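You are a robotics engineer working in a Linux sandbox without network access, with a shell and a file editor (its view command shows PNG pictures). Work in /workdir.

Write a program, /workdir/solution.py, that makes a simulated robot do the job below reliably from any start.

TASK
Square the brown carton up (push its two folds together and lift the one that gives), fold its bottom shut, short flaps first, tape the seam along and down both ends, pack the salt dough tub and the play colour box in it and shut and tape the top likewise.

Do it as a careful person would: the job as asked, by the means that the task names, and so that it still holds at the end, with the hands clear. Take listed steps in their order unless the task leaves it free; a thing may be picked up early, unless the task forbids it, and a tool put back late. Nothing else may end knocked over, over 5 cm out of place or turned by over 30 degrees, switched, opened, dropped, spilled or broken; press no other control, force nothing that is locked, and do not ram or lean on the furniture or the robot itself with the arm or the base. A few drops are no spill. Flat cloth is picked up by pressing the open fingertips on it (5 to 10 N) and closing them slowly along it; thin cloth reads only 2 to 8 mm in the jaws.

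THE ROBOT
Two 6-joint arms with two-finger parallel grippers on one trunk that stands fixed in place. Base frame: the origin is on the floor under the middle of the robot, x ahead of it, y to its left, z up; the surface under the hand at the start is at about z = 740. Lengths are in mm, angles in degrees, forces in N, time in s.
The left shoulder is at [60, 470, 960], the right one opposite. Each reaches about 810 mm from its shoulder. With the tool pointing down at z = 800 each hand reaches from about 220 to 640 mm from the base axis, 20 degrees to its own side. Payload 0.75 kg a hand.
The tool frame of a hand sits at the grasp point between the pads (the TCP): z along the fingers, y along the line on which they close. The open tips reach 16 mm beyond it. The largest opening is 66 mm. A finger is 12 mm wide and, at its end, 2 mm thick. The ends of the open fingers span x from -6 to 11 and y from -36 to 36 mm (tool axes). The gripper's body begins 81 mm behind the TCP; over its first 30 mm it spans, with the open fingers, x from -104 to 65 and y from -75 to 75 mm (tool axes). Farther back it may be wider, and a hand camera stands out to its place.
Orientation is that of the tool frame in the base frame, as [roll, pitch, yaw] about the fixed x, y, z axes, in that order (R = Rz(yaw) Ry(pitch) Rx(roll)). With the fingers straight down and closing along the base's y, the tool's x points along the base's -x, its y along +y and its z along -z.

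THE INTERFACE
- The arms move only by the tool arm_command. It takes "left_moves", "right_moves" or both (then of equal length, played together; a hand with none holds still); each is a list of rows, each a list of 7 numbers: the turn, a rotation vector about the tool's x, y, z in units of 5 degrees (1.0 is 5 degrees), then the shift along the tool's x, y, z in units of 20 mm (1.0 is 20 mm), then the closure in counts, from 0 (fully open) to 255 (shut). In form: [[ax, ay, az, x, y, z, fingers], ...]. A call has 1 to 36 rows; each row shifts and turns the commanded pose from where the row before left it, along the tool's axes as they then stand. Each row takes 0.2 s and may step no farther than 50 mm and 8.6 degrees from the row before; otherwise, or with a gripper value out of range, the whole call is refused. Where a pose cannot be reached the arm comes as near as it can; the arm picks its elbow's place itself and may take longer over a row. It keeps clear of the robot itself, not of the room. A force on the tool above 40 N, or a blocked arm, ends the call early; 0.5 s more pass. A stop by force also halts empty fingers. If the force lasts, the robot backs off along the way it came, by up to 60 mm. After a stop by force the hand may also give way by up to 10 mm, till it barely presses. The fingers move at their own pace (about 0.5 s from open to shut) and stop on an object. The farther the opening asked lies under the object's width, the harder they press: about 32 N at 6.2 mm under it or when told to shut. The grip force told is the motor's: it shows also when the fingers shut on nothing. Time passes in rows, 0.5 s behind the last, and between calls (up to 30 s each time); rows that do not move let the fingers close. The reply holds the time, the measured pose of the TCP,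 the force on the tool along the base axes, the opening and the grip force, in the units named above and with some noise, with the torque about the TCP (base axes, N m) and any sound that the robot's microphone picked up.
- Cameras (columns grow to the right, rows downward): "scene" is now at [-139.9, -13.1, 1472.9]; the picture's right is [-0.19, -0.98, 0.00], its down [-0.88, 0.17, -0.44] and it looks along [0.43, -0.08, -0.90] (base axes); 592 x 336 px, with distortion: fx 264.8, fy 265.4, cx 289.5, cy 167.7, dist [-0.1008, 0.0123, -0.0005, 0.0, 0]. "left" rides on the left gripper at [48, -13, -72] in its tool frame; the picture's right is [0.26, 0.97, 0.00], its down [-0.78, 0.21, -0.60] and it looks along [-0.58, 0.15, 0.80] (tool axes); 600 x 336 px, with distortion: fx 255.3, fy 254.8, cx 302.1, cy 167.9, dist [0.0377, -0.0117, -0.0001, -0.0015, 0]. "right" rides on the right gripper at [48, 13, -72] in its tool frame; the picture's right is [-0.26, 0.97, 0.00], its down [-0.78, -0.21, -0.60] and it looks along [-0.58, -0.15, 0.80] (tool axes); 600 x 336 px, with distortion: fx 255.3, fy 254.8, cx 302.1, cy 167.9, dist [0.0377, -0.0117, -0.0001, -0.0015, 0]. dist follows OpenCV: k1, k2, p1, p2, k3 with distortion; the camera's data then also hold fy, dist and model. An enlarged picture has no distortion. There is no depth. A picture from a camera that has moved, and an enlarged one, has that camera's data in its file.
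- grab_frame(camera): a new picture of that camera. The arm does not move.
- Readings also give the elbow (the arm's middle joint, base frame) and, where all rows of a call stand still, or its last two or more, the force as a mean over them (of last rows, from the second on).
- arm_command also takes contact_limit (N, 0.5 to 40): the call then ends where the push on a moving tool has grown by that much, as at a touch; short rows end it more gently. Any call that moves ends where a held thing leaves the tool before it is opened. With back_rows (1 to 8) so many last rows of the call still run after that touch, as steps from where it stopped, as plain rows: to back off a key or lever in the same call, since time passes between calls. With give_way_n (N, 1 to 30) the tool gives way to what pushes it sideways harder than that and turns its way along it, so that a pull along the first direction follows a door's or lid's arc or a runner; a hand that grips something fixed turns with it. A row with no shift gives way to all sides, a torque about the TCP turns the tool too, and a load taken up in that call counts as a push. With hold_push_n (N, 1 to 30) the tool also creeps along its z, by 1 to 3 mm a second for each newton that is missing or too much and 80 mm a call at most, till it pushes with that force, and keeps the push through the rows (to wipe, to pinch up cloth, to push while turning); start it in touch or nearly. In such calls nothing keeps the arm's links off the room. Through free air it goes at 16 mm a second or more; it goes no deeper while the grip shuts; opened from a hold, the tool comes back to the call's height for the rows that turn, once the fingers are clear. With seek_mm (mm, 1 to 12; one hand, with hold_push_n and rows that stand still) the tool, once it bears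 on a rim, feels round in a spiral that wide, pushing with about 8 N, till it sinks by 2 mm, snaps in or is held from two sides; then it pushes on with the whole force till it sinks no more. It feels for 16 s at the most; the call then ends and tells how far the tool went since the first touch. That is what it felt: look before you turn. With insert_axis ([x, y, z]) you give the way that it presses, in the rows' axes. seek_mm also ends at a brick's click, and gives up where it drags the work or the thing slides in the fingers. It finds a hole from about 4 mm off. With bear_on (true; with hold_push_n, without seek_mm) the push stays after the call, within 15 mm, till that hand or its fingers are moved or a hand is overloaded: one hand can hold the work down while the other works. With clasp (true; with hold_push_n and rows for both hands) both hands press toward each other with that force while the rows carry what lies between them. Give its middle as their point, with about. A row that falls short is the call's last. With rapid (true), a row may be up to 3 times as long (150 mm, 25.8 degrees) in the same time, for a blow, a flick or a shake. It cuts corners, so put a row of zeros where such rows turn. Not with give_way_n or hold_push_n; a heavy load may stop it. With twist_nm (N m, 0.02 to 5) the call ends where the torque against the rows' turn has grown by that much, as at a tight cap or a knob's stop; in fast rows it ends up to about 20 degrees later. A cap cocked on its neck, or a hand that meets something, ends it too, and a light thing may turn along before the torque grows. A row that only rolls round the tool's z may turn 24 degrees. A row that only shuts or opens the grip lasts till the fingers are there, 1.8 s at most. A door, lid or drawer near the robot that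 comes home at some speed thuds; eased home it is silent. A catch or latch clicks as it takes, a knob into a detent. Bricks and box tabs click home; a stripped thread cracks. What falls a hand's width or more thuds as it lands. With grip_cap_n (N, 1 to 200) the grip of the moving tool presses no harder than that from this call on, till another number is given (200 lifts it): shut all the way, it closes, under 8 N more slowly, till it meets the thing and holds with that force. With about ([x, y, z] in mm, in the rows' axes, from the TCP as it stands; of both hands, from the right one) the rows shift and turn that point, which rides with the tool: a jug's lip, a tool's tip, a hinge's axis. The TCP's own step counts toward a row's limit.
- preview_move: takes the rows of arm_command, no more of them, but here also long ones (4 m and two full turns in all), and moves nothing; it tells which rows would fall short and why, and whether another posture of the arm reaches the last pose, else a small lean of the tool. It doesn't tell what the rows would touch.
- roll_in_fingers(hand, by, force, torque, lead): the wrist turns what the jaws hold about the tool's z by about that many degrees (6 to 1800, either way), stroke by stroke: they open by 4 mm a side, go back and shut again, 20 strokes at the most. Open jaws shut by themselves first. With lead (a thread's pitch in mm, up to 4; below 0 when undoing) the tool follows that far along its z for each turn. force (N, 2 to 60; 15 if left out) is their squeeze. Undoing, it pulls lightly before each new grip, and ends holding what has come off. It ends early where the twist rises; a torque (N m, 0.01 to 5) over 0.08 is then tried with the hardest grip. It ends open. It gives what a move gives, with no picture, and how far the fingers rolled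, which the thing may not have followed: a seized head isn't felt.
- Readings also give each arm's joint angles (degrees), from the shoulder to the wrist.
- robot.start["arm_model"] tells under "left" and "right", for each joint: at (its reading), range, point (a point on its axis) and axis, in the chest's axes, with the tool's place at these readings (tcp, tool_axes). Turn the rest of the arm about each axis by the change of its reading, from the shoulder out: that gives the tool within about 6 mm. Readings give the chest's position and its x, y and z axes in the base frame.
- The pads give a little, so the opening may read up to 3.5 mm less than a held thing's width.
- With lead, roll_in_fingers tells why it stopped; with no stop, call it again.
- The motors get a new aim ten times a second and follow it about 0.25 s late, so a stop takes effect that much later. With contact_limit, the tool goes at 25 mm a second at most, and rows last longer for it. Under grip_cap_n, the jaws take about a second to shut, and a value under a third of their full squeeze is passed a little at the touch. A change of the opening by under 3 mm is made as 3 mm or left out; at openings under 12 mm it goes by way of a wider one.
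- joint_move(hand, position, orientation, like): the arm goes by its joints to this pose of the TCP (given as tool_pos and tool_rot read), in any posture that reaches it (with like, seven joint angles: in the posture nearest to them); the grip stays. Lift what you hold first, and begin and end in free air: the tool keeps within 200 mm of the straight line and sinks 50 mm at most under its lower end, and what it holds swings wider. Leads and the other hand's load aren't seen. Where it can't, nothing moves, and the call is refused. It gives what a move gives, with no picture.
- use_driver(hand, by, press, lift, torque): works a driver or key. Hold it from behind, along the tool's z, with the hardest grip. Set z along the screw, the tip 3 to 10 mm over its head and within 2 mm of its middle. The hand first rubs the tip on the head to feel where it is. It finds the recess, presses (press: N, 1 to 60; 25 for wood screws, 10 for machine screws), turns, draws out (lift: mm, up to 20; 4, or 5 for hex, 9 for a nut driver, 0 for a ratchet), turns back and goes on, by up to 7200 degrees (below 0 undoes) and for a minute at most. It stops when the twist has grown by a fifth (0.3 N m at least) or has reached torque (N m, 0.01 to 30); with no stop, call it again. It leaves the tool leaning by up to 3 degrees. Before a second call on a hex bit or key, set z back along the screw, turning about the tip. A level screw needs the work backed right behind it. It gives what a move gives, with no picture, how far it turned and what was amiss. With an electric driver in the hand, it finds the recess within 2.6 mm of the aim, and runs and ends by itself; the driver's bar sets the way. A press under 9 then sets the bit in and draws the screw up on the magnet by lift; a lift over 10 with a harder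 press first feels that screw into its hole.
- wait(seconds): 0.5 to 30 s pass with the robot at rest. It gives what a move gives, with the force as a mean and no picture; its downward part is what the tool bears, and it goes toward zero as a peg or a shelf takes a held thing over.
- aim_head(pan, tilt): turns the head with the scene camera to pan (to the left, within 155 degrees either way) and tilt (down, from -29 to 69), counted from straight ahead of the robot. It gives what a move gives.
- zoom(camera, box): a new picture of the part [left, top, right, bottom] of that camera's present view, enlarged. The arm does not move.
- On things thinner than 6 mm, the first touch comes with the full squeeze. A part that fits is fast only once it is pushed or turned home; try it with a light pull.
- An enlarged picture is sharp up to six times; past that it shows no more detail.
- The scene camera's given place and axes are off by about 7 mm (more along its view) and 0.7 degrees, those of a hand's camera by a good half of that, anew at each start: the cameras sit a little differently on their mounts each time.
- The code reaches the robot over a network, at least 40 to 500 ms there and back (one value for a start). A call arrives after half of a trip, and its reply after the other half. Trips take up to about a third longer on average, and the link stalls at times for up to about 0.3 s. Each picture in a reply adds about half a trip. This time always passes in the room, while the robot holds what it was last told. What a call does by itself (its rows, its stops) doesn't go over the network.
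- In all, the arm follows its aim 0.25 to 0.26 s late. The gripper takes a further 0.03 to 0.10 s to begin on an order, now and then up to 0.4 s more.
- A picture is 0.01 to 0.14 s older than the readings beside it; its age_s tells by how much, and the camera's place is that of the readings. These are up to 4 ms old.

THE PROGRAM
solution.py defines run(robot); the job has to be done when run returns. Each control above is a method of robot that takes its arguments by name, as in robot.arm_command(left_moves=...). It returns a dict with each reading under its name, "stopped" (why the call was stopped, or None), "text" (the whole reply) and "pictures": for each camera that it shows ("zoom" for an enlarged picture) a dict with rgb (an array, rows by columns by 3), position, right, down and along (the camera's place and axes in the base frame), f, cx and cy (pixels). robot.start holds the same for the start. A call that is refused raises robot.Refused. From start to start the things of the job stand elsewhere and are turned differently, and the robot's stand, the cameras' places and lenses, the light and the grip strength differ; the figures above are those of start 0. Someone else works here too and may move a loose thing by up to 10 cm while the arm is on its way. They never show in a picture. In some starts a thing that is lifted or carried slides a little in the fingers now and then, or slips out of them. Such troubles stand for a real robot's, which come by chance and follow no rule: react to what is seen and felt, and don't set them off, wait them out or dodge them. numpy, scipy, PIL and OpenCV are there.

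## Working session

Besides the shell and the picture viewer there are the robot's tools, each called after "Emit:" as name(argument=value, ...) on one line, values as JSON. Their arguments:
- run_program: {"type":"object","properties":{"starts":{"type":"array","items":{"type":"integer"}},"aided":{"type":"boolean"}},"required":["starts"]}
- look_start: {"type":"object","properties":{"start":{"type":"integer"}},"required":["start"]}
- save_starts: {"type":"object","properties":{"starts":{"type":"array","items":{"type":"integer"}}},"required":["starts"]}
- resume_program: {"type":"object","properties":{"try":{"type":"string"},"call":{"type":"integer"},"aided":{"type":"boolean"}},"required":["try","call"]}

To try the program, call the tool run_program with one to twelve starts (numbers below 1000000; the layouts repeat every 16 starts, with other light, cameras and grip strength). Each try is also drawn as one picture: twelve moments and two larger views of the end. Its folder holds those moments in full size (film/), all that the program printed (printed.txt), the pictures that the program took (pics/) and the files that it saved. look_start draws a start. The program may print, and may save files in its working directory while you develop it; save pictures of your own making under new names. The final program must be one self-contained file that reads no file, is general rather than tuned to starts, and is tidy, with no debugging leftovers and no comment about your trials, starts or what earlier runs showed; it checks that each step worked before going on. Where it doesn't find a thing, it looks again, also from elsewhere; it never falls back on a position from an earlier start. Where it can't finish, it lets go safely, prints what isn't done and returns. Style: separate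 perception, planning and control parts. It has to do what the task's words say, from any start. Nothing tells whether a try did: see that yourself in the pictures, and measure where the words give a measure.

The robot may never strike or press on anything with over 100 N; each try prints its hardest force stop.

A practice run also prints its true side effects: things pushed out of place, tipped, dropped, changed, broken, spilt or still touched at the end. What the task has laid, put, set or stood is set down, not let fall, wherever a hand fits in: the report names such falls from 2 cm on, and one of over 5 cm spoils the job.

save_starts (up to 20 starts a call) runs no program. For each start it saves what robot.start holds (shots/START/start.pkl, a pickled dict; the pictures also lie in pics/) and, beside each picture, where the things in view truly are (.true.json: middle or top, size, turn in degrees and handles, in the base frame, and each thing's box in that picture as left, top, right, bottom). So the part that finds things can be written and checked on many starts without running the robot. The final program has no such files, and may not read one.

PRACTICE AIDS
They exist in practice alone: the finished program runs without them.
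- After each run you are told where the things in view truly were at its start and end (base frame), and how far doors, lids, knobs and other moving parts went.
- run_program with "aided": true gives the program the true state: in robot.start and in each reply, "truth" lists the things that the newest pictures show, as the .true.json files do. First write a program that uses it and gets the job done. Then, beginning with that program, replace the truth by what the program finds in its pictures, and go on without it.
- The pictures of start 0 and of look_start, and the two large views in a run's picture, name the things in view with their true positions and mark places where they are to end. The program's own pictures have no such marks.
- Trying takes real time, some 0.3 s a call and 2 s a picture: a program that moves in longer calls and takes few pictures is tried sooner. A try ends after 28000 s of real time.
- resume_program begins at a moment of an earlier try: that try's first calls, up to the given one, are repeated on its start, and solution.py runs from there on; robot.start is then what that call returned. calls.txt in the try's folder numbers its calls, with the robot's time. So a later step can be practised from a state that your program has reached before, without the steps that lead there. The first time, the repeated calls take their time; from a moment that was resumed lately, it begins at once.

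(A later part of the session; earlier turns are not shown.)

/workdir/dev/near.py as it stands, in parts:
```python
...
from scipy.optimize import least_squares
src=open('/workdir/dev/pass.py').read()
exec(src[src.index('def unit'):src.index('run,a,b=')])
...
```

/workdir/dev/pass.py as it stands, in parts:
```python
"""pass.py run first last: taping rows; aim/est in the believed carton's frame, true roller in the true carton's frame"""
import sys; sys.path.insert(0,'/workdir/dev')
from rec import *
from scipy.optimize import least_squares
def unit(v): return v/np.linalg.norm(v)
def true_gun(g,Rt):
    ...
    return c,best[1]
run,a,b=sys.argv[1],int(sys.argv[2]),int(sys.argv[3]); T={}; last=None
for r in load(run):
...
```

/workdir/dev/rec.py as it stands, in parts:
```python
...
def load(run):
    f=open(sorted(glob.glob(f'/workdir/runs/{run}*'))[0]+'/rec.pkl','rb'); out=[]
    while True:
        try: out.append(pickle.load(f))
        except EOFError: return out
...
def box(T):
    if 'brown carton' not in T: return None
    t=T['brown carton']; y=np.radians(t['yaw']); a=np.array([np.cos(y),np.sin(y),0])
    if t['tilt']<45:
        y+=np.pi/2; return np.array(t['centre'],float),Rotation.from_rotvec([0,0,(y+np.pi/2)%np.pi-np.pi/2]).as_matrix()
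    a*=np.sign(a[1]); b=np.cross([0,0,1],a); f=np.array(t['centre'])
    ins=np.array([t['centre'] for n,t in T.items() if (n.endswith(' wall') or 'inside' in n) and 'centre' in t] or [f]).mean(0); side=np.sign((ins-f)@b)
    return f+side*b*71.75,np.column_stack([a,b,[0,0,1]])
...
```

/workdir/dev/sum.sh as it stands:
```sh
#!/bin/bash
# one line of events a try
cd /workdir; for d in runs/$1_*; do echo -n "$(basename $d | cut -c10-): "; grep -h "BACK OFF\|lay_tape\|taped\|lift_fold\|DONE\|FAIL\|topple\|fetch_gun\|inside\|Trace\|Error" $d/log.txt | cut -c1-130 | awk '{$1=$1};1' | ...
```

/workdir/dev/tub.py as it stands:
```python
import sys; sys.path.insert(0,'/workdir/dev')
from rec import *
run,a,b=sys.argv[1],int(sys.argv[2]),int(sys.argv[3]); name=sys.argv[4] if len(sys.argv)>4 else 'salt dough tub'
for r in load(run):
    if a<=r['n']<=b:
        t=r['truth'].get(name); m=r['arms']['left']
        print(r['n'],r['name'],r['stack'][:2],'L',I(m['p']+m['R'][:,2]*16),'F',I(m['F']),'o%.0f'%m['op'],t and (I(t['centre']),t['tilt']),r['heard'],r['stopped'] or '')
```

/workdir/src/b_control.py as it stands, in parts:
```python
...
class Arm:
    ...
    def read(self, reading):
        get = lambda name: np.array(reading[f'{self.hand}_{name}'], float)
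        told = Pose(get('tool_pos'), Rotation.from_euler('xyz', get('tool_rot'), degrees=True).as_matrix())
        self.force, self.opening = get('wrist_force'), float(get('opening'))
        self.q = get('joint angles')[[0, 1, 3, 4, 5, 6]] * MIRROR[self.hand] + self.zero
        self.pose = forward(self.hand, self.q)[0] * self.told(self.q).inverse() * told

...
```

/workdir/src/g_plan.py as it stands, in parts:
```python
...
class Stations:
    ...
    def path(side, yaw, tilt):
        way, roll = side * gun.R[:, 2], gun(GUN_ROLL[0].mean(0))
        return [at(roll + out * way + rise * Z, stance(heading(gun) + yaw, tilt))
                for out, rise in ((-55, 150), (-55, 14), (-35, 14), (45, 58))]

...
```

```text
truly, at the start (base frame, mm): brown carton middle [506.0, -174.0, 742.0], turned -85.0 degrees; salt dough tub middle [336.0, -3.0, 771.0], turned 124.0 degrees; brown carton inside top [464.0, -178.0, 813.0], turned -85.0 degrees; play colour box middle [523.0, 154.0, 765.0], turned -84.0 degrees; brown carton left bottom flap middle [423.0, -152.0, 748.0], turned to 0.0 degrees (shut 90.0, open 0.0); brown carton back bottom flap middle [436.0, -321.0, 751.0], turned to 0.0 degrees (shut 90.0, open 0.0); brown carton front bottom flap middle [422.0, -182.0, 742.0], turned to 0.0 degrees (shut 90.0, open 0.0); brown carton left wall middle [503.0, -144.0, 748.0], turned to 2.0 degrees (shut 90.0, open 0.0); noodle die middle [328.0, 300.0, 747.0], turned 90.0 degrees; brown carton back wall middle [519.0, -313.0, 751.0], turned to 178.0 degrees (shut 90.0, open 0.0); pin cap middle [423.0, 300.0, 749.0], turned 90.0 degrees; press piston middle [528.0, 295.0, 777.0], turned 90.0 degrees; brown carton left top flap middle [582.0, -137.0, 748.0],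 turned to 0.0 degrees (shut 90.0, open 0.0); brown carton back top flap middle [602.0, -306.0, 751.0], turned to 0.0 degrees (shut 90.0, open 0.0); brown carton front top flap middle [589.0, -166.0, 742.0], turned to 0.0 degrees (shut 90.0, open 0.0); star die middle [338.0, 390.0, 747.0], turned 90.0 degrees
truly, at the end (base frame, mm): brown carton middle [394.0, -68.0, 790.0], turned -45.0 degrees; noodle die middle [328.0, 300.0, 747.0], turned 90.0 degrees; star die middle [338.0, 390.0, 747.0], turned 90.0 degrees; lever knob middle [433.0, 390.0, 757.0], turned 90.0 degrees; pin cap middle [423.0, 300.0, 749.0], turned 90.0 degrees; brown carton right top flap middle [390.0, -169.0, 834.0], turned to 90.0 degrees (shut 90.0, open 0.0); brown carton back top flap middle [321.0, -148.0, 838.0], turned to 90.2 degrees (shut 90.0, open 0.0); press piston middle [528.0, 295.0, 777.0], turned 90.0 degrees; brown carton right wall middle [416.0, -193.0, 790.0], turned to 87.6 degrees (shut 90.0, open 0.0); press barrel middle [538.0, 385.0, 775.0], turned 90.0 degrees; brown carton back wall middle [296.0, -173.0, 790.0], turned to 92.4 degrees (shut 90.0, open 0.0); red tape gun middle [490.0, -507.0, 769.0], turned 4.0 degrees; press stand middle [485.0, 515.0, 837.0], turned -90.0 degrees; brown carton front top flap middle [368.0, -93.0, 838.0], turned to 90.3 degrees (shut 90.0, open 0.0); brown carton left top flap middle [299.0, -73.0, 834.0], turned to 90.0 degrees (shut 90.0, open 0.0); pivot pin middle [443.0, 645.0, 780.0], turned 90.0 degrees
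truly, parts that move: brown carton left bottom flap turns from 90 (shut) to 0 (open) degrees: 0 at the start, -0.5 to 101.2 on the way, 89.7 at the end; brown carton back bottom flap turns from 90 (shut) to 0 (open) degrees: 0 at the start, -10.9 to 90.4 on the way, 90 at the end; brown carton front bottom flap turns from 90 (shut) to 0 (open) degrees: 0 at the start, -1.7 to 90.4 on the way, 90 at the end; brown carton left wall turns from 90 (shut) to 0 (open) degrees: 2 at the start, 2 to 135 on the way, 87.6 at the end; brown carton back wall turns from 90 (shut) to 0 (open) degrees: 178 at the start, 45 to 178 on the way, 92.4 at the end; brown carton left top flap turns from 90 (shut) to 0 (open) degrees: 0 at the start, -0.2 to 95.6 on the way, 90 at the end; brown carton back top flap turns from 90 (shut) to 0 (open) degrees: 0 at the start, -1.8 to 90.3 on the way, 90.2 at the end; brown carton front top flap turns from 90 (shut) to 0 (open) degrees: 0 at the start, -4 to 90.3 on the way, 90.3 at the end

start 262: the program ran to its end; ended at 908 s after 573 calls; force stops 0; side effects: none; picture: runs/150_start262/film.png
truly, at the start (base frame, mm): brown carton middle [364.0, 16.0, 742.0], turned -81.0 degrees; salt dough tub middle [613.0, 196.0, 771.0], turned 31.0 degrees; brown carton inside top [323.0, 9.0, 813.0], turned -81.0 degrees; play colour box middle [430.0, 217.0, 765.0], turned 10.0 degrees; brown carton back wall middle [385.0, -122.0, 751.0], turned to 178.0 degrees (shut 90.0, open 0.0); brown carton back bottom flap middle [303.0, -135.0, 751.0], turned to 0.0 degrees (shut 90.0, open 0.0); brown carton front bottom flap middle [281.0, 3.0, 742.0], turned to 0.0 degrees (shut 90.0, open 0.0); brown carton left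 wall middle [360.0, 46.0, 748.0], turned to 2.0 degrees (shut 90.0, open 0.0); brown carton left bottom flap middle [281.0, 33.0, 748.0], turned to 0.0 degrees (shut 90.0, open 0.0); brown carton back top flap middle [468.0, -110.0, 751.0], turned to 0.0 degrees (shut 90.0, open 0.0); brown carton front top flap middle [447.0, 29.0, 742.0], turned to 0.0 degrees (shut 90.0, open 0.0); brown carton left top flap middle [439.0, 58.0, 748.0], turned to 0.0 degrees (shut 90.0, open 0.0); noodle die middle [378.0, 350.0, 747.0], turned 90.0 degrees; pin cap middle [473.0, 350.0, 749.0], turned 90.0 degrees; star die middle [388.0, 440.0, 747.0], turned 90.0 degrees; press piston middle [578.0, 345.0, 777.0], turned 90.0 degrees
truly, at the end (base frame, mm): brown carton middle [415.0, -66.0, 790.0], turned -46.0 degrees; noodle die middle [378.0, 350.0, 747.0], turned 90.0 degrees; star die middle [388.0, 440.0, 747.0], turned 90.0 degrees; pin cap middle [473.0, 350.0, 749.0], turned 90.0 degrees; brown carton right top flap middle [409.0, -166.0, 834.0], turned to 90.6 degrees (shut 90.0, open 0.0); brown carton back top flap middle [340.0, -144.0, 838.0], turned to 90.2 degrees (shut 90.0, open 0.0); lever knob middle [483.0, 440.0, 757.0], turned 90.0 degrees; brown carton back wall middle [314.0, -169.0, 790.0], turned to 92.2 degrees (shut 90.0, open 0.0); brown carton right wall middle [435.0, -191.0, 790.0], turned to 87.8 degrees (shut 90.0, open 0.0); press piston middle [578.0, 345.0, 777.0], turned 90.0 degrees; red tape gun middle [542.0, -452.0, 769.0], turned -6.0 degrees; press barrel middle [588.0, 435.0, 775.0], turned 90.0 degrees; brown carton front top flap middle [389.0, -90.0, 838.0], turned to 90.3 degrees (shut 90.0, open 0.0); brown carton left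 top flap middle [320.0, -69.0, 834.0], turned to 90.0 degrees (shut 90.0, open 0.0); press stand middle [536.0, 565.0, 837.0], turned -90.0 degrees; brown carton left wall middle [294.0, -44.0, 790.0], turned to 87.8 degrees (shut 90.0, open 0.0)
truly, parts that move: brown carton back wall turns from 90 (shut) to 0 (open) degrees: 178 at the start, 45 to 178 on the way, 92.2 at the end; brown carton back bottom flap turns from 90 (shut) to 0 (open) degrees: 0 at the start, -9.8 to 90.4 on the way, 90 at the end; brown carton front bottom flap turns from 90 (shut) to 0 (open) degrees: 0 at the start, -1.9 to 90.4 on the way, 90 at the end; brown carton left wall turns from 90 (shut) to 0 (open) degrees: 2 at the start, 2 to 135 on the way, 87.8 at the end; brown carton left bottom flap turns from 90 (shut) to 0 (open) degrees: 0 at the start, -1.2 to 101.4 on the way, 89.7 at the end; brown carton back top flap turns from 90 (shut) to 0 (open) degrees: 0 at the start, -1.6 to 90.4 on the way, 90.2 at the end; brown carton front top flap turns from 90 (shut) to 0 (open) degrees: 0 at the start, -1.8 to 90.4 on the way, 90.3 at the end; brown carton left top flap turns from 90 (shut) to 0 (open) degrees: 0 at the start, -0.5 to 94.1 on the way, 90 at the end

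start 264: the program ran to its end; ended at 939 s after 590 calls; force stops 0; side effects: none; picture: runs/150_start264/film.png
truly, at the start (base frame, mm): brown carton middle [483.0, -60.0, 742.0], turned -67.0 degrees; salt dough tub middle [392.0, 213.0, 771.0], turned 165.0 degrees; brown carton inside top [444.0, -77.0, 813.0], turned -67.0 degrees; play colour box middle [493.0, 262.0, 765.0], turned 35.0 degrees; noodle die middle [378.0, 350.0, 747.0], turned 90.0 degrees; brown carton left bottom flap middle [397.0, -63.0, 748.0], turned to 0.0 degrees (shut 90.0, open 0.0); pin cap middle [473.0, 350.0, 749.0], turned 90.0 degrees; brown carton front bottom flap middle [405.0, -93.0, 742.0], turned to 0.0 degrees (shut 90.0, open 0.0); press piston middle [578.0, 345.0, 777.0], turned 90.0 degrees; star die middle [388.0, 440.0, 747.0], turned 90.0 degrees; brown carton left wall middle [471.0, -33.0, 748.0], turned to 2.0 degrees (shut 90.0, open 0.0); lever knob middle [483.0, 440.0, 757.0], turned 90.0 degrees; brown carton left top flap middle [545.0, -2.0, 748.0], turned to 0.0 degrees (shut 90.0, open 0.0); brown carton back bottom flap middle [459.0, -222.0, 751.0], turned to 0.0 degrees (shut 90.0, open 0.0); press barrel middle [588.0, 435.0, 775.0], turned 90.0 degrees; brown carton front top flap middle [560.0, -28.0, 742.0], turned to 0.0 degrees (shut 90.0, open 0.0)
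truly, at the end (base frame, mm): brown carton middle [413.0, -62.0, 790.0], turned -46.0 degrees; noodle die middle [378.0, 350.0, 747.0], turned 90.0 degrees; star die middle [388.0, 440.0, 747.0], turned 90.0 degrees; pin cap middle [473.0, 350.0, 749.0], turned 90.0 degrees; brown carton right top flap middle [409.0, -162.0, 834.0], turned to 90.0 degrees (shut 90.0, open 0.0); brown carton back top flap middle [339.0, -141.0, 838.0], turned to 90.2 degrees (shut 90.0, open 0.0); lever knob middle [483.0, 440.0, 757.0], turned 90.0 degrees; brown carton back wall middle [313.0, -166.0, 790.0], turned to 92.0 degrees (shut 90.0, open 0.0); brown carton right wall middle [434.0, -187.0, 790.0], turned to 88.0 degrees (shut 90.0, open 0.0); red tape gun middle [520.0, -430.0, 769.0], turned -6.0 degrees; press piston middle [578.0, 345.0, 777.0], turned 90.0 degrees; brown carton front top flap middle [387.0, -87.0, 838.0], turned to 90.3 degrees (shut 90.0, open 0.0); press barrel middle [588.0, 435.0, 775.0], turned 90.0 degrees; brown carton left top flap middle [318.0, -66.0, 834.0], turned to 90.0 degrees (shut 90.0, open 0.0); press stand middle [535.0, 565.0, 837.0], turned -90.0 degrees; brown carton left wall middle [292.0, -41.0, 790.0], turned to 88.0 degrees (shut 90.0, open 0.0)
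truly, parts that move: brown carton left bottom flap turns from 90 (shut) to 0 (open) degrees: 0 at the start, -1.4 to 95.4 on the way, 89.7 at the end; brown carton front bottom flap turns from 90 (shut) to 0 (open) degrees: 0 at the start, -4.8 to 90.4 on the way, 90 at the end; brown carton left wall turns from 90 (shut) to 0 (open) degrees: 2 at the start, 2 to 135 on the way, 88 at the end; brown carton left top flap turns from 90 (shut) to 0 (open) degrees: 0 at the start, -1.2 to 91.8 on the way, 90 at the end; brown carton back bottom flap turns from 90 (shut) to 0 (open) degrees: 0 at the start, -6.3 to 90.4 on the way, 90 at the end; brown carton front top flap turns from 90 (shut) to 0 (open) degrees: 0 at the start, -1.4 to 90.4 on the way, 90.3 at the end; brown carton back wall turns from 90 (shut) to 0 (open) degrees: 178 at the start, 45 to 178 on the way, 92 at the end; brown carton back top flap turns from 90 (shut) to 0 (open) degrees: 0 at the start, -2.3 to 90.4 on the way, 90.2 at the end
```

```bash
cd /workdir; dev/sum.sh 150
```

```text
245: 134 LF 2 6.1 -> up;304 LT True;seam 0.351;near 0.01;392 LT True;seam 0.365;near 0.296;far 0.556;seam 0.006;in True;in True;673 LT True;seam 0.344;near 0.221;far 0.354;DONE 1311.2;

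246: 103 LF 2 6.1 -> NO;132 LF 2 6.9 -> up;308 LT True;seam 0.331;near 0.441;far 0.138;seam 0.019;in True;in True;614 LT True;seam 0.309;near 0.32;far 0.185;DONE 1008.3;

248: 118 LF 2 6.1 -> up;284 LT True;seam 0.343;near 0.512;far 0.367;seam 0.008;in True;in True;562 LT True;seam 0.321;near 0.302;far 0.321;DONE 950.6;

249: 101 BACK OFF ('check_hold:1620', ('the play colour box is not in the hand',));163 LF 2 6.1 -> up;331 LT True;seam 0.35;near 0.23;far 0.235;seam 0.002;in True;in True;613 LT True;seam 0.338;near 0.187;far 0.21;DONE 998.2;

250: 83 BACK OFF ('check_hold:1620', ('the play colour box is not in the hand',));142 LF 2 6.1 -> NO;170 LF 2 6.9 -> up;337 LT True;seam 0.39;near 0.317;far 0.209;seam 0.006;in True;in True;657 LT True;seam 0.377;near 0.194;far 0.22;DONE 1063.2;

253: 148 LF 2 6.1 -> up;320 BACK OFF ('tape_near_end:2183', ('the roller does not get on the near wall',));404 LT True;seam 0.356;near 0.385;far 0.349;seam 0.016;in True;in True;714 LT True;seam 0.346;near 0.276;far 0.352;DONE 1443.6;

254: 84 BACK OFF ('check_hold:1620', ('the play colour box is not in the hand',));169 LF 2 6.1 -> up;332 LT True;seam 0.354;near 0.478;far 0.297;seam 0.006;in True;465 BACK OFF ('stow:2315', ('stopped in row 11 (left hand): the held thing left the tool; the commanded pose is now the mea;in False;in True;649 LT True;seam 0.343;near 0.274;far 0.311;DONE 1111.5;

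257: 67 BACK OFF ('check_hold:1620', ('the salt dough tub is not in the hand',));144 LF 2 6.1 -> up;308 LT True;seam 0.363;near 0.365;far 0.29;seam 0.008;in True;in True;587 LT True;seam 0.371;near 0.138;far 0.264;DONE 1083.4;

258: 135 LF 2 6.1 -> up;302 LT True;seam 0.372;near 0.365;far 0.562;seam 0.004;in True;in True;597 LT True;seam 0.365;near 0.307;far 0.341;DONE 977.1;

261: 137 LF 2 6.1 -> up;309 LT True;seam 0.368;near 0.383;far 0.561;seam 0.011;in True;in True;584 LT True;seam 0.352;near 0.224;far 0.401;DONE 1089.0;

262: 102 LF 2 6.1 -> up;264 LT True;seam 0.339;near 0.413;far 0.231;seam 0.05;in True;in True;552 LT True;seam 0.344;near 0.3;far 0.264;DONE 907.7;

264: 118 LF 2 6.1 -> up;287 LT True;seam 0.328;near 0.447;far 0.407;seam 0.015;in True;in True;569 LT True;seam 0.333;near 0.308;far 0.378;DONE 939.1;
```

```bash
cd /workdir && python3 dev/pass.py 150_start245 272 304; echo; python3 dev/pass.py 150_start253 285 322; python3 dev/tub.py 150_start254 460 468 "play colour box" | cut -c1-170
```

```text
272 aim-107,60/-18 p6,0 est-100,-4,64 Fz-7 M-0.9 o22.3 true-113,-22,55/-15 side4 skew4 roll-3 b51  
273 aim-112,70/-12 p3,0 est-99,-4,73 Fz-7 M0.1 o21.6 true-103,-17,69/-12 side4 skew-1 roll-4 b50  
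274 aim-86,72/-4 p1,0 est-79,-3,73 Fz0 M0.1 o21.6 true-84,-19,68/-4 side4 skew1 roll-4 b50  
275 aim-86,58/2 p0,-4 est-81,-6,66 Fz5 M0.2 o21.6 true-82,-19,63/1 side5 skew-0 roll-5 b50  rip 
276 aim-86,66/8 p1,-12 est-77,-2,65 Fz-1 M0.0 o21.6 true-77,-15,62/6 side4 skew-0 roll-4 b50  rip 
277 aim-55,65/8 p2,-12 est-47,-1,65 Fz7 M0.0 o21.6 true-47,-14,62/6 side4 skew-0 roll-4 b50  rip 
278 aim-30,65/8 p2,-12 est-21,-1,65 Fz4 M-0.0 o21.6 true-20,-13,62/6 side4 skew-2 roll-4 b50  rip 
284 aim6,65/8 p2,-12 est9,-2,64 Fz0 M-0.0 o21.6 true7,-13,62/7 side4 skew1 roll-4 b50  rip 
285 aim46,64/14 p2,-13 est56,-2,64 Fz2 M-0.1 o21.6 true54,-13,62/12 side4 skew-1 roll-4 b50  rip, 
286 aim77,64/26 p1,-13 est85,-3,64 Fz1 M-0.4 o21.6 true82,-12,62/24 side4 skew-1 roll-4 b49  rip 
287 aim75,64/44 p1,-9 est89,-4,63 Fz0 M-0.3 o21.6 true82,-14,63/42 side6 skew-4 roll-4 b49  
288 aim75,64/58 p1,-8 est89,-4,62 Fz1 M-0.4 o21.6 true84,-13,61/55 side6 skew-4 roll-4 b49  
289 aim85,64/58 p1,-9 est96,-2,61 Fz1 M-0.7 o21.6 true90,-12,61/56 side5 skew-4 roll-4 b49  rip 
290 aim94,64/58 p1,-9 est105,-3,60 Fz0 M-0.7 o21.6 true98,-12,61/56 side5 skew-4 roll-4 b49  
291 aim103,64/58 p1,-8 est121,4,48 Fz-6 M0.3 o21.6 true116,-7,46/54 side5 skew-4 roll-3 b50  
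292 aim120,45/60 p0,0 est129,2,40 Fz-5 M0.4 o21.6 true125,-9,37/57 side5 skew-5 roll-2 b50  
294 aim114,47/60 p-3,0 est115,-1,46 Fz-5 M0.7 o21.8 true114,-10,38/58 side4 skew-5 roll-1 b49  
295 aim113,53/60 p-6,0 est108,-2,55 Fz-10 M1.2 o22.5 true114,-15,39/55 side5 skew-6 roll-0 b51  rip 
296 aim106,57/60 p-6,0 est106,-1,57 Fz-5 M1.2 o22.7 true115,-15,39/54 side6 skew-7 roll-0 b51  
297 aim106,33/60 p-6,0 est105,-1,34 Fz-0 M1.0 o22.7 true115,-16,16/54 side6 skew-8 roll-0 b52  
298 aim106,14/60 p-6,0 est105,-1,15 Fz-1 M1.1 o22.7 true115,-15,-3/53 side6 skew-8 roll-0 b51  
299 aim124,13/58 p0,0 est122,-1,14 Fz-4 M0.4 o22.7 true133,-15,-3/51 side7 skew-8 roll-1 b52  
300 aim150,28/48 p0,0 est147,-2,29 Fz-10 M0.3 o22.7 true158,-16,16/42 side6 skew-7 roll-2 b52  
301 aim160,93/30 p0,0 est155,-2,93 Fz-9 M0.1 o22.7 true169,-17,85/24 side6 skew-6 roll-4 b52  

285 aim-83,62/2 p0,-4 est-78,-1,62 Fz5 M0.2 o21.8 true-73,2,62/2 side-2 skew1 roll2 b65  
286 aim-83,62/8 p1,-12 est-78,-1,61 Fz6 M0.1 o21.8 true-72,3,62/8 side-2 skew0 roll2 b65  rip 
287 aim-55,61/8 p2,-12 est-53,2,61 Fz2 M-0.1 o21.8 true-48,5,62/8 side-2 skew0 roll2 b65  rip 
288 aim-30,61/8 p2,-12 est-27,-2,61 Fz2 M-0.1 o21.8 true-22,2,62/8 side-2 skew0 roll2 b65  rip 
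296 aim9,61/8 p2,-12 est13,-4,62 Fz1 M-0.1 o21.8 true16,0,62/9 side-1 skew-2 roll1 b66  rip 
297 aim49,62/14 p2,-13 est54,-3,62 Fz2 M-0.2 o21.8 true55,-3,61/15 side-0 skew0 roll-0 b66  rip, 
298 aim80,62/26 p1,-13 est82,-2,59 Fz-2 M-0.6 o22.1 true78,-3,61/29 side-1 skew1 roll0 b66  rip 
299 aim78,59/44 p1,-9 est85,-1,56 Fz-4 M-0.4 o22.1 true82,-1,60/46 side-0 skew0 roll-0 b66  
300 aim78,59/58 p1,-8 est85,0,54 Fz-3 M-0.3 o22.1 true83,1,61/60 side-1 skew1 roll-0 b66  
301 aim88,59/58 p1,-9 est92,1,54 Fz1 M-0.6 o22.1 true88,2,61/61 side-0 skew1 roll-1 b66  rip 
302 aim97,59/58 p1,-9 est95,4,48 Fz-1 M-0.5 o22.6 true86,2,61/63 side0 skew1 roll-2 b67  
303 aim120,40/60 p0,0 est99,10,46 Fz6 M-1.3 o22.7 true90,6,62/66 side1 skew-0 roll-2 b67  
307 aim114,42/60 p-3,0 est89,8,42 Fz10 M-1.9 o24.5 true77,9,60/66 side-1 skew1 roll2 b66  rip 
308 aim124,59/60 p0,0 est97,17,44 Fz2 M-1.1 o23.5 true86,14,61/66 side-1 skew1 roll0 b67  rip 
309 aim120,34/60 p0,0 est102,11,23 Fz10 M-2.5 o32.2 true81,15,60/73 side-2 skew1 roll1 b64  
313 aim114,36/60 p-3,0 est93,8,40 Fz8 M-1.5 o24.6 true82,9,59/66 side-1 skew2 roll0 b66  rip 
314 aim124,59/60 p0,0 est103,19,44 Fz1 M-0.7 o23.0 true94,19,61/66 side-1 skew1 roll0 b65  rip 
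315 aim120,28/60 p0,0 est105,11,25 Fz11 M-2.5 o30.9 true86,15,60/72 side-1 skew1 roll1 b64  
319 aim114,30/60 p-3,0 est93,10,25 Fz6 M-1.6 o31.4 true74,13,61/72 side-3 skew2 roll2 b64  
320 aim124,59/60 p0,0 est96,20,42 Fz0 M-1.0 o23.8 true85,19,60/67 side-2 skew2 roll0 b66  
322 aim-190,-14/0 p0,0 est-189,245,-15 Fz-1 M0.2 o21.8 true-185,244,-14/-1 side-24 skew-3 roll24 b66  snap 
460 arm_command ['pick:1608', 'stow:2314'] L 310,237,774 F 1,0,3 o66 ('310,218,765', 0)  
461 arm_command ['pick:1609', 'stow:2314'] L 307,231,773 F -2,4,1 o66 ('310,218,765', 0)  
462 arm_command ['pick:1609', 'stow:2314'] L 309,233,776 F 1,-2,-5 o66 ('310,218,765', 0)  
463 arm_command ['pick:1609', 'stow:2314'] L 308,236,774 F -2,1,2 o66 ('310,218,765', 0)  
464 arm_command ['pick:1611', 'stow:2314'] L 308,238,774 F -1,-1,4 o44 ('308,218,765', 0)  
465 arm_command ['stow:2315', 'attempt:2336'] L 310,234,921 F 0,2,-2 o0 ('308,273,765', 0)  stopped in row 11 (left hand): the held thing left the tool; the commanded pos
466 grab_frame ['persist:1498', 'pack:2337'] L 310,234,921 F 0,2,-2 o0 ('308,273,765', 0)  
467 arm_command ['let_go:1624', 'back_off:1523'] L 310,234,921 F -1,0,0 o14 ('308,273,765', 0)  
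468 arm_command ['back_off:1524', 'persist:1498'] L 310,224,948 F 0,0,-4 o14 ('308,273,765', 0)  
```

```bash
cd /workdir && grep -n "fit carton\|held tip\|G true\|see gun\|calib\|zero" runs/150_start245/log.txt | cut -c1-170; python3 dev/pass.py 150_start245 360 392 | awk '{print $1,$2,$4,$8,$9,$10,$11}' | sed -n '6,26p' | tr '\n' ';'; echo; grep -n "def gun_hold" -A22 src/e_sight.py src/g_plan.py src/d_things.py | cut -c1-150
```

```text
3:   47 see gun S [ 494.4 -511.9   -2.8]  err [6.4 1.1 0.2]
23:   167 fit carton [ 347.9 -111.1  136.     4.5] ('true', array([ 345.7, -112.3,  859. ,  135. ]))
25:   192 fit carton [ 343.4 -118.1  134.7    6.3] ('true', array([ 339.6, -117.2,  859. ,  134. ]))
29:   243 fit carton [ 343.2 -115.7  138.8    4.5] ('true', array([ 341.9, -116.5,  859. ,  137. ]))
30:   245 see gun S [ 494.4 -511.7   -2.7]  err [6.4 1.3 0.3]
31:   247 see gun H [ 496.4 -510.7   -2.5]  err [8.4 2.3 0.5]
32:   held tip[-45. -18.  -5.] beta 47 play -0 twist -0
33:   G true tip[-47. -19.  -6.] beta 45 play 1 twist 2 op 21.6 q [  8.  -0. 109.   0.  72. -40.]
47:   held tip[-49. -18.  -4.] beta 59 play -0 twist -0
48:   G true tip[-49. -19.  -5.] beta 57 play 2 twist -3 op 21.8 q [  8.   0. 108.   0.  72. -39.]
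49:   315 see gun S [ 501.8 -508.1    3.9]  err [ 6.8  1.9 -0.1]
50:   316 fit carton [ 342.6 -114.3  137.4    4.4] ('true', array([ 342.8, -115.4,  859. ,  136. ]))
53:   324 fit carton [ 343.9 -114.5  137.5    4.1] ('true', array([ 342.8, -115.4,  859. ,  136. ]))
54:   331 fit carton [ 341.2 -118.1  138.5    4.4] ('true', array([ 339.8, -118.4,  859. ,  136. ]))
55:   333 see gun S [ 501.7 -507.8    4.1]  err [6.7 2.2 0.1]
56:   335 see gun H [ 498.1 -506.6    4.2]  err [3.1 3.4 0.2]
57:   held tip[-45. -18.  -5.] beta 46 play -0 twist -0
58:   G true tip[-45. -19.  -6.] beta 46 play 1 twist 2 op 21.6 q [  8.   0. 109.   0.  72. -38.]
74:   held tip[-47. -18.  -4.] beta 56 play -0 twist -0
75:   G true tip[-48. -18.  -6.] beta 54 play 1 twist -5 op 21.6 q [  8.   0. 108.   1.  72. -38.]
76:   403 see gun S [ 500.9 -507.8    4.1]  err [6.9 2.2 0.1]
77:   404 fit carton [ 343.1 -117.2  137.     4.9] ('true', array([ 340.8, -117.4,  859. ,  136. ]))
82:   414 fit carton [ 342.5 -116.9  136.8    4.4] ('true', array([ 340.8, -117.4,  859. ,  136. ]))
83:   437 fit carton [ 361.4 -130.8   92.5    3.6] ('true', array([ 361.7, -130.5,  859. ,   92. ]))
84:   464 fit carton [ 360.6 -131.8   93.1   -1.3] ('true', array([ 360.3, -130.8,  790. ,   93. ]))
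86:   466 fit carton [ 359.2 -131.2   93.6   -1.5] ('true', array([ 360.3, -130.8,  790. ,   93. ]))
88:   468 fit carton [ 358.9 -131.3   93.8   -1.3] ('true', array([ 360.3, -130.8,  790. ,   93. ]))
90:   470 fit carton [ 359.4 -131.2   93.4   -1.6] ('true', array([ 360.3, -130.8,  790. ,   93. ]))
91:   480 fit carton [348.8  29.8  86.2  -3.4] ('true', array([351.3,  29.8, 790. ,  87. ]))
93:   487 fit carton [349.   29.7  86.3  -3.4] ('true', array([351.3,  29.8, 790. ,  87. ]))
94:   500 fit carton [348.7  29.8  86.4  -3.4] ('true', array([351.3,  29.8, 790. ,  87. ]))
97:   503 fit carton [349.3  29.6  86.4  -3.2] ('true', array([351.3,  29.8, 790. ,  87. ]))
100:   514 fit carton [348.7  29.5  86.3  -3.5] ('true', array([351.3,  29.8, 790. ,  87. ]))
101:   527 fit carton [348.7  29.7  86.1  -3.6] ('true', array([351.3,  29.8, 790. ,  87. ]))
104:   530 fit carton [348.8  29.6  86.1  -3.5] ('true', array([351.3,  29.8, 790. ,  87. ]))
105:   539 fit carton [ 344.8 -117.   133.4   -0.4] ('true', array([ 343.7, -118. ,  790. ,  132. ]))
107:   565 fit carton [ 348.9 -114.5  133.9   -0.9] ('true', array([ 349.7, -116. ,  790. ,  132. ]))
111:   613 fit carton [ 341.8 -120.9  136.1   -0.7] ('true', array([ 342.5, -120.9,  790. ,  133. ]))
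112:   615 see gun S [ 500.8 -508.3    3.8]  err [ 6.8  1.7 -0.2]
113:   617 see gun H [ 497.4 -506.5    4.5]  err [3.4 3.5 0.5]
114:   held tip[-48. -18.  -5.] beta 46 play -0 twist -0
115:   G true tip[-48. -19.  -8.] beta 45 play 1 twist -1 op 21.6 q [  8.   0. 109.   0.  72. -36.]
131:   held tip[-50. -18.  -5.] beta 53 play -0 twist -0
132:   G true tip[-50. -19.  -8.] beta 53 play 2 twist -4 op 21.6 q [  8.   0. 108.   1.  72. -36.]
133:   684 see gun S [ 499.6 -509.1    3.7]  err [ 6.6  1.9 -0.3]
134:   685 fit carton [ 343.  -118.7  134.2   -0.4] ('true', array([ 343.5, -119.9,  790. ,  133. ]))
365 aim-55,62/8 est-49,0,62 true-50,0,62/7 side0 skew-0 roll-0;366 aim-30,62/8 est-24,0,62 true-26,-3,61/7 side1 skew1 roll-1;373 aim6,62/8 est14,0,62 true11,0,62/7 side0 skew-0 roll-0;374 aim46,62/14 est57,1,61 true54,0,61/12 side0 skew-0 roll-0;375 aim77,61/26 est86,-2,61 true83,-4,61/24 side1 skew0 roll-1;376 aim75,61/44 est90,-2,61 true87,-5,61/41 side1 skew0 roll-2;377 aim75,61/58 est89,-3,61 true86,-4,61/55 side2 skew-0 roll-2;378 aim85,61/58 est95,-4,60 true92,-4,60/55 side1 skew0 roll-2;379 aim94,61/58 est114,2,51 true112,0,50/54 side1 skew-0 roll-1;380 aim120,42/60 est127,1,43 true125,-1,42/58 side0 skew-0 roll0;382 aim114,44/60 est112,0,42 true114,-2,36/58 side-1 skew1 roll1;383 aim110,50/60 est107,-1,49 true114,-2,37/56 side-1 skew1 roll1;384 aim105,54/60 est104,0,53 true113,-3,38/55 side-1 skew0 roll1;385 aim104,30/60 est103,-2,32 true113,-3,17/54 side-1 skew0 roll1;386 aim104,11/60 est103,-2,13 true114,-3,-2/54 side-1 skew0 roll1;387 aim124,13/58 est125,-1,12 true138,-3,-3/51 side-0 skew1 roll0;388 aim150,28/48 est149,-2,26 true163,-4,14/42 side-0 skew0 roll0;389 aim160,93/30 est157,-2,93 true168,-6,88/25 side-0 skew0 roll-0;
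src/e_sight.py:344:    def gun_hold(self, tool, guess):
src/e_sight.py-345-        """The pose of the tool in the frame of the gun that hangs from it."""
src/e_sight.py-346-        view = self.zoom(placed(tool * guess.inverse(), GUN_RED + GUN_TAPE), 22)
src/e_sight.py-347-        return held_gun(view, self.tints['scene'], tool, guess)
src/e_sight.py-348-
src/e_sight.py-349-    def fallen_gun(self):
src/e_sight.py-350-        """The pose of the gun, whichever way up it rests; None if the head does not see it."""
src/e_sight.py-351-        gun = fallen_gun(self.zoom([UNDER_GUN], 0), self.tints['scene'])[0]
src/e_sight.py-352-        if gun is None:
src/e_sight.py-353-            return None
src/e_sight.py-354-        gun, shows = fallen_gun(self.zoom(placed(gun, GUN_RED + GUN_TAPE), 30), self.tints['scene'])
src/e_sight.py-355-        return gun if shows else None
src/e_sight.py-356-
src/e_sight.py-357-    def note_backdrop(self, table_map):
src/e_sight.py-358-        """Remember where the leaflets behind the work are printed in the carton's colour."""
src/e_sight.py-359-        self.backdrop = Evidence(self.zoom([BEHIND], 0), self.tints['scene'], ['card'])
src/e_sight.py-360-        self.backdrop.overrule([block((0, -900, TABLE), (table_map.back(-250, 0) + 4, 900, TABLE))], -1)
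src/e_sight.py-361-
src/e_sight.py-362-    def table_map(self, places):
src/e_sight.py-363-        own = [solid for thing, place in places.items() for solid in placed(place, thing.body)]
src/e_sight.py-364-        views = [self.view('scene')] + [self.zoom([ZONES[zone]], 0) for zone in ('middle', 'left')]
src/e_sight.py-365-        return TableMap(views, self.tints['scene'], own)
--
src/g_plan.py:310:def gun_hold(hang):
src/g_plan.py-311-    """The tool's pose in the gun's frame when the gun hangs down from the fingers by this angle."""
src/g_plan.py-312-    return at(GUN_HANDLE, about_y(-hang) @ about_z(180) @ DOWN)
src/g_plan.py-313-
src/g_plan.py-314-
src/g_plan.py-315-def gun_raised(grip, angle, held=GUN_HANDLE):
src/g_plan.py-316-    """The hand's pose when it has raised the gun's handle by angle, the gun's toe staying on the table."""
src/g_plan.py-317-    lying = grip * gun_hold(0).inverse()
src/g_plan.py-318-    return at(lying.turned(lying.R @ Y * angle, lying(GUN_TOE))(held), grip.R)
src/g_plan.py-319-
src/g_plan.py-320-
src/g_plan.py-321-def gun_shown(carton):
src/g_plan.py-322-    """The hand's pose that shows the hanging gun to the head, turned the way that it will tape."""
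src/g_plan.py-323-    return at(GUN_TURNING, about_z(heading(carton) - 90) @ DOWN)
src/g_plan.py-324-
src/g_plan.py-325-
src/g_plan.py-326-def gun_lifted(grip):
src/g_plan.py-327-    """The hand's pose at the place where the gun is turned, its wrist rolled as it is at the grip."""
src/g_plan.py-328-    bearing = lambda point: np.degrees(np.arctan2(*(point - SHOULDER['right'])[1::-1]))
src/g_plan.py-329-    return at(GUN_TURNING, about_z(bearing(GUN_TURNING) - bearing(grip.p)) @ grip.R)
src/g_plan.py-330-
src/g_plan.py-331-
src/g_plan.py-332-def gun_turning(start, end):
```

```bash
cd /workdir && cat > dev/side.py <<'EOF'
"""side.py runs...: sideways place of the roller on each pass: est and true, at mid seam and on the near wall"""
import sys; sys.path.insert(0,'/workdir/dev')
import glob
from rec import *
from scipy.optimize import least_squares
src=open('/workdir/dev/pass.py').read()
exec(src[src.index('def unit'):src.index('run,a,b=')])
for d in sorted(sum((glob.glob('/workdir/runs/'+p+'*') for p in sys.argv[1:]),[])):
    run=d.split('/')[-1]; T={}; mid=[]; wall=[]; out=[]
    for r in load(run):
        if 'brown carton' in r['truth']: T={k:v for k,v in T.items() if 'carton' not in k or 'flap' in k}
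        T.update(r['truth'])
        if not r['hold'] or r['name']!='arm_command' or r['carton'] is None: continue
        p0,R0=r['carton']; m=r['arms']['right']; hp,hR=r['hold']; K=lambda p,R:R0.T@(p+R@hR.T@(np.array([141.5,-50.5,0])-hp)-p0)
        lean=np.degrees(np.arcsin(-(m['aR']@hR.T)[:,0]@R0[:,0])); aim=K(m['ap'],m['aR']); push=R0.T@m['push']; g=r['truth'].get('red tape gun')
        if g and abs(aim[1])<3 and np.linalg.norm(push)>5:
            c,Rg=true_gun(g,m['R']); bp,bR=box(T); t=bR.T@(c+Rg@np.array([141.5,-50.5,0])-bp); e=K(m['p'],m['R'])
            cart=bR.T@(p0-bp); yaw=np.degrees(np.arcsin(R0[:,0]@bR[:,1]))
            (mid if 7<lean<15 else wall if abs(lean-60)<.5 else []).append((e[1],t[1],cart[1],yaw))
        elif wall and aim[0]>140:
            a,b=np.mean(mid,0),np.mean(wall,0); out.append('mid e%+.0f T%+.0f cart%+.0f yaw%+.1f wall e%+.0f T%+.0f'%(*a,b[0],b[1])); mid=[]; wall=[]
    print(run[9:],' | '.join(out))
EOF
python3 dev/side.py 148 149 150
```

```text
208 mid e+1 T-1 cart+6 yaw+0.6 wall e-1 T-6 | mid e-4 T-3 cart+5 yaw+0.0 wall e-0 T-2
209 mid e-0 T+6 cart+7 yaw+1.1 wall e+2 T+8 | mid e-1 T-14 cart+6 yaw+0.4 wall e-0 T-14 | mid e-2 T-4 cart+4 yaw-0.6 wall e-1 T-6
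210 mid e+0 T+2 cart-4 yaw+1.1 wall e+0 T+7 | mid e-1 T+1 cart-5 yaw+0.5 wall e-2 T-1
211 mid e+1 T+4 cart+6 yaw+0.7 wall e-2 T-1 | mid e-1 T+2 cart+6 yaw+0.1 wall e-1 T+1
212 mid e-1 T+3 cart+2 yaw+2.0 wall e+0 T+2 | mid e-2 T-2 cart-1 yaw+1.5 wall e-1 T-5
213 mid e+0 T+2 cart-1 yaw+0.9 wall e-1 T+0 | mid e+1 T+3 cart-1 yaw+0.6 wall e-3 T-5
214 mid e+2 T-0 cart-2 yaw+0.8 wall e+0 T+0 | mid e-0 T+3 cart-1 yaw+1.1 wall e-1 T+2
215 mid e-1 T+4 cart+5 yaw+0.1 wall e-0 T+6 | mid e+0 T-13 cart+3 yaw-1.5 wall e-6 T-0 | mid e+3 T+1 cart+1 yaw-0.6 wall e-1 T-2
217 mid e-1 T+6 cart+8 yaw+0.7 wall e-0 T+4 | mid e+1 T+4 cart+6 yaw+0.1 wall e-1 T-1
222 mid e-1 T+3 cart+0 yaw+0.6 wall e-2 T+4 | mid e-0 T-1 cart-2 yaw+0.3 wall e+2 T+2
231 mid e+0 T+3 cart+5 yaw-0.7 wall e-1 T+5 | mid e-1 T+4 cart+3 yaw-0.9 wall e-2 T-0
233 mid e-3 T-1 cart+7 yaw+0.9 wall e+1 T+3 | mid e-1 T-0 cart+6 yaw+0.7 wall e-1 T-0
234 mid e-0 T+0 cart+4 yaw+0.4 wall e-1 T+6 | mid e-3 T+1 cart+3 yaw-0.0 wall e-2 T-3
235 mid e-0 T+2 cart+1 yaw+0.6 wall e-1 T+0 | mid e-0 T-2 cart-1 yaw+0.7 wall e-1 T-6
236 mid e+1 T+5 cart-1 yaw+0.9 wall e-3 T+9 | mid e+1 T+8 cart+0 yaw+0.2 wall e-2 T+9
237 mid e-3 T-0 cart+7 yaw+0.6 wall e+1 T+3 | mid e-4 T-2 cart+4 yaw+0.5 wall e+1 T-0
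239 mid e+0 T+2 cart+4 yaw+1.3 wall e-5 T-1 | mid e-3 T-1 cart+3 yaw+0.8 wall e-0 T-1
240 mid e+0 T+1 cart+5 yaw-0.7 wall e+1 T-1 | mid e-3 T-4 cart+5 yaw-0.3 wall e-1 T-2
243 mid e-2 T+5 cart+5 yaw+1.4 wall e-2 T+9 | mid e+2 T+10 cart+5 yaw+1.3 wall e+1 T+9
244 mid e-1 T+4 cart+2 yaw+1.6 wall e-1 T+3 | mid e-0 T+4 cart+1 yaw+2.1 wall e-0 T+3
245 mid e-1 T-12 cart+1 yaw+1.3 wall e-1 T-15 | mid e-0 T-1 cart-2 yaw-0.0 wall e-1 T-3 | mid e+2 T-7 cart-1 yaw+0.6 wall e-1 T-8
246 mid e-0 T+2 cart+0 yaw+2.2 wall e-2 T+5 | mid e-2 T+3 cart-1 yaw+1.3 wall e+0 T+3
248 mid e+1 T+1 cart-2 yaw+0.7 wall e+0 T+4 | mid e+2 T-0 cart-4 yaw+0.3 wall e-1 T-2
249 mid e-1 T+2 cart+8 yaw+0.9 wall e-0 T+3 | mid e-4 T-3 cart+4 yaw+0.2 wall e-0 T-1
250 mid e+0 T+6 cart+5 yaw+0.6 wall e-0 T+5 | mid e-4 T+0 cart+2 yaw+0.4 wall e-1 T+6
253 mid e-3 T-4 cart+5 yaw-0.2 wall e-2 T-9 | mid e-3 T-2 cart+3 yaw+0.1 wall e-1 T-7
254 mid e-1 T+1 cart+1 yaw+0.5 wall e+1 T+4 | mid e+0 T-3 cart+1 yaw+0.9 wall e+0 T-2
257 mid e-0 T+2 cart+7 yaw+0.6 wall e-1 T-1 | mid e-2 T+0 cart+3 yaw-0.9 wall e-2 T-8
258 mid e+3 T+3 cart-6 yaw+1.7 wall e-2 T+0 | mid e-1 T-2 cart-5 yaw+1.1 wall e-1 T-0
261 mid e-1 T+0 cart+0 yaw+1.0 wall e-1 T-0 | mid e-0 T+1 cart-1 yaw+0.6 wall e+1 T+1
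262 mid e+2 T+5 cart-0 yaw+1.0 wall e-1 T+3 | mid e-1 T-1 cart-3 yaw+0.7 wall e+0 T-1
264 mid e+0 T+3 cart-2 yaw-0.0 wall e+1 T+2 | mid e+0 T+3 cart-4 yaw+0.5 wall e-1 T+2
```

```bash
cd /workdir && python3 dev/pass.py 150_start245 256 272 | cut -c1-130; echo; python3 dev/pass.py 148_start209 562 580 | cut -c1-130; echo;  python3 dev/pass.py 148_start215 572 590 | cut -c1-130
```

```text
261 aim-190,33/-0 p0,0 est-192,0,32 Fz-4 M0.1 o21.6 true-190,-15,29/-1 side3 skew-1 roll-3 b50  
262 aim-130,-2/-18 p0,0 est-133,2,-5 Fz0 M-0.1 o21.6 true-131,-9,-5/-19 side2 skew-2 roll-3 b49  
265 aim-115,-2/-18 p4,0 est-116,-2,-3 Fz-4 M-0.5 o21.6 true-116,-12,-5/-19 side2 skew-2 roll-3 b49  
266 aim-116,1/-18 p7,0 est-110,-2,0 Fz-11 M-0.9 o22.1 true-118,-15,-7/-16 side3 skew2 roll-2 b50  
267 aim-110,33/-18 p7,0 est-105,0,31 Fz-11 M-1.0 o22.3 true-118,-9,23/-15 side2 skew-1 roll-2 b49  rip 
268 aim-107,44/-18 p6,0 est-104,-1,42 Fz-10 M-1.0 o22.3 true-117,-20,34/-15 side4 skew5 roll-2 b51  rip 
269 aim-107,48/-18 p6,0 est-104,-1,47 Fz-11 M-1.0 o22.3 true-118,-15,37/-15 side2 skew2 roll-2 b50  
270 aim-107,52/-18 p6,0 est-105,-1,50 Fz-10 M-0.9 o22.3 true-118,-15,41/-15 side3 skew2 roll-2 b50  
271 aim-107,56/-18 p6,0 est-104,-2,54 Fz-11 M-1.0 o22.3 true-117,-21,45/-15 side4 skew5 roll-2 b51  
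272 aim-107,60/-18 p6,0 est-100,-4,64 Fz-7 M-0.9 o22.3 true-113,-22,55/-15 side4 skew4 roll-3 b51  

567 aim-190,27/0 p0,0 est-190,3,23 Fz-0 M0.2 o21.7 true-182,-5,30/-0 side2 skew-1 roll-2 b53  
568 aim-130,-8/-18 p0,0 est-131,4,-12 Fz-1 M-0.1 o21.7 true-124,-2,-5/-18 side1 skew-2 roll-2 b53  
572 aim-115,-8/-18 p4,0 est-119,0,-6 Fz-4 M-0.8 o21.9 true-117,-8,-2/-16 side2 skew1 roll-2 b53  rip 
573 aim-119,-5/-18 p7,0 est-116,1,-3 Fz-11 M-0.9 o21.9 true-119,-9,-1/-16 side2 skew2 roll-2 b53  
574 aim-116,27/-18 p7,0 est-111,0,28 Fz-10 M-0.9 o22.2 true-118,-12,28/-14 side3 skew1 roll-3 b54  snap 
575 aim-113,38/-18 p6,0 est-111,1,39 Fz-11 M-0.9 o22.2 true-118,-10,38/-14 side3 skew1 roll-3 b54  rip 
576 aim-113,42/-18 p6,0 est-110,1,43 Fz-10 M-1.0 o22.2 true-118,-10,42/-14 side3 skew1 roll-3 b54  
577 aim-113,46/-18 p6,0 est-109,1,48 Fz-10 M-0.8 o22.4 true-116,-17,49/-14 side4 skew5 roll-3 b56  
578 aim-113,50/-18 p6,0 est-104,-1,56 Fz-8 M-0.5 o22.4 true-112,-18,56/-14 side5 skew3 roll-4 b56  
579 aim-115,60/-12 p3,0 est-102,0,64 Fz-4 M0.1 o21.7 true-99,-14,69/-12 side4 skew0 roll-4 b55  
580 aim-89,62/-4 p1,0 est-82,0,63 Fz-2 M0.1 o21.7 true-78,-14,68/-4 side4 skew1 roll-4 b55  

572 aim-130,-1/-18 p0,0 est-131,0,-5 Fz-0 M-0.1 o21.8 true-133,5,-6/-18 side-2 skew-2 roll1 b47  
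574 aim-115,-1/-18 p4,0 est-113,0,-1 Fz-6 M-0.6 o21.8 true-119,5,-4/-18 side-2 skew-1 roll2 b47  rip 
575 aim-113,2/-18 p7,0 est-108,-1,1 Fz-7 M-0.9 o22.1 true-118,0,-4/-17 side-1 skew2 roll2 b48  
576 aim-108,34/-18 p7,0 est-104,0,33 Fz-12 M-1.0 o22.2 true-119,-2,26/-15 side-1 skew2 roll1 b49  snap 
577 aim-106,45/-18 p6,0 est-104,0,43 Fz-10 M-0.9 o22.2 true-118,-8,36/-15 side1 skew5 roll1 b50  rip 
578 aim-106,49/-18 p6,0 est-103,0,48 Fz-11 M-0.9 o22.2 true-119,-2,39/-14 side-0 skew2 roll1 b49  
579 aim-106,53/-18 p6,0 est-104,0,51 Fz-10 M-0.9 o22.2 true-119,-2,43/-14 side-0 skew2 roll1 b49  
580 aim-106,57/-18 p6,0 est-102,-1,58 Fz-8 M-0.6 o22.2 true-117,2,50/-15 side-1 skew-3 roll0 b48  
581 aim-106,61/-18 p6,0 est-97,-2,64 Fz-8 M-0.5 o22.2 true-113,1,56/-15 side-1 skew-3 roll0 b48  rip 
582 aim-109,71/-12 p3,0 est-95,-1,70 Fz-4 M0.1 o21.8 true-100,0,67/-13 side-1 skew-3 roll0 b48  
583 aim-83,73/-4 p1,0 est-77,1,72 Fz-2 M0.1 o21.8 true-83,-3,69/-4 side0 skew0 roll-0 b49  
584 aim-83,59/2 p0,-4 est-81,-3,64 Fz4 M0.2 o21.8 true-84,-2,61/1 side0 skew-2 roll-0 b48  
585 aim-83,64/8 p1,-12 est-79,-1,64 Fz6 M0.2 o21.8 true-82,-3,61/7 side0 skew0 roll-0 b48  rip 
586 aim-55,64/8 p2,-12 est-54,2,64 Fz5 M-0.1 o21.8 true-54,4,61/7 side-1 skew-0 roll1 b48  rip 
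587 aim-30,64/8 p2,-12 est-30,3,63 Fz3 M-0.0 o21.8 true-30,4,61/7 side-1 skew-0 roll1 b48  rip 
```

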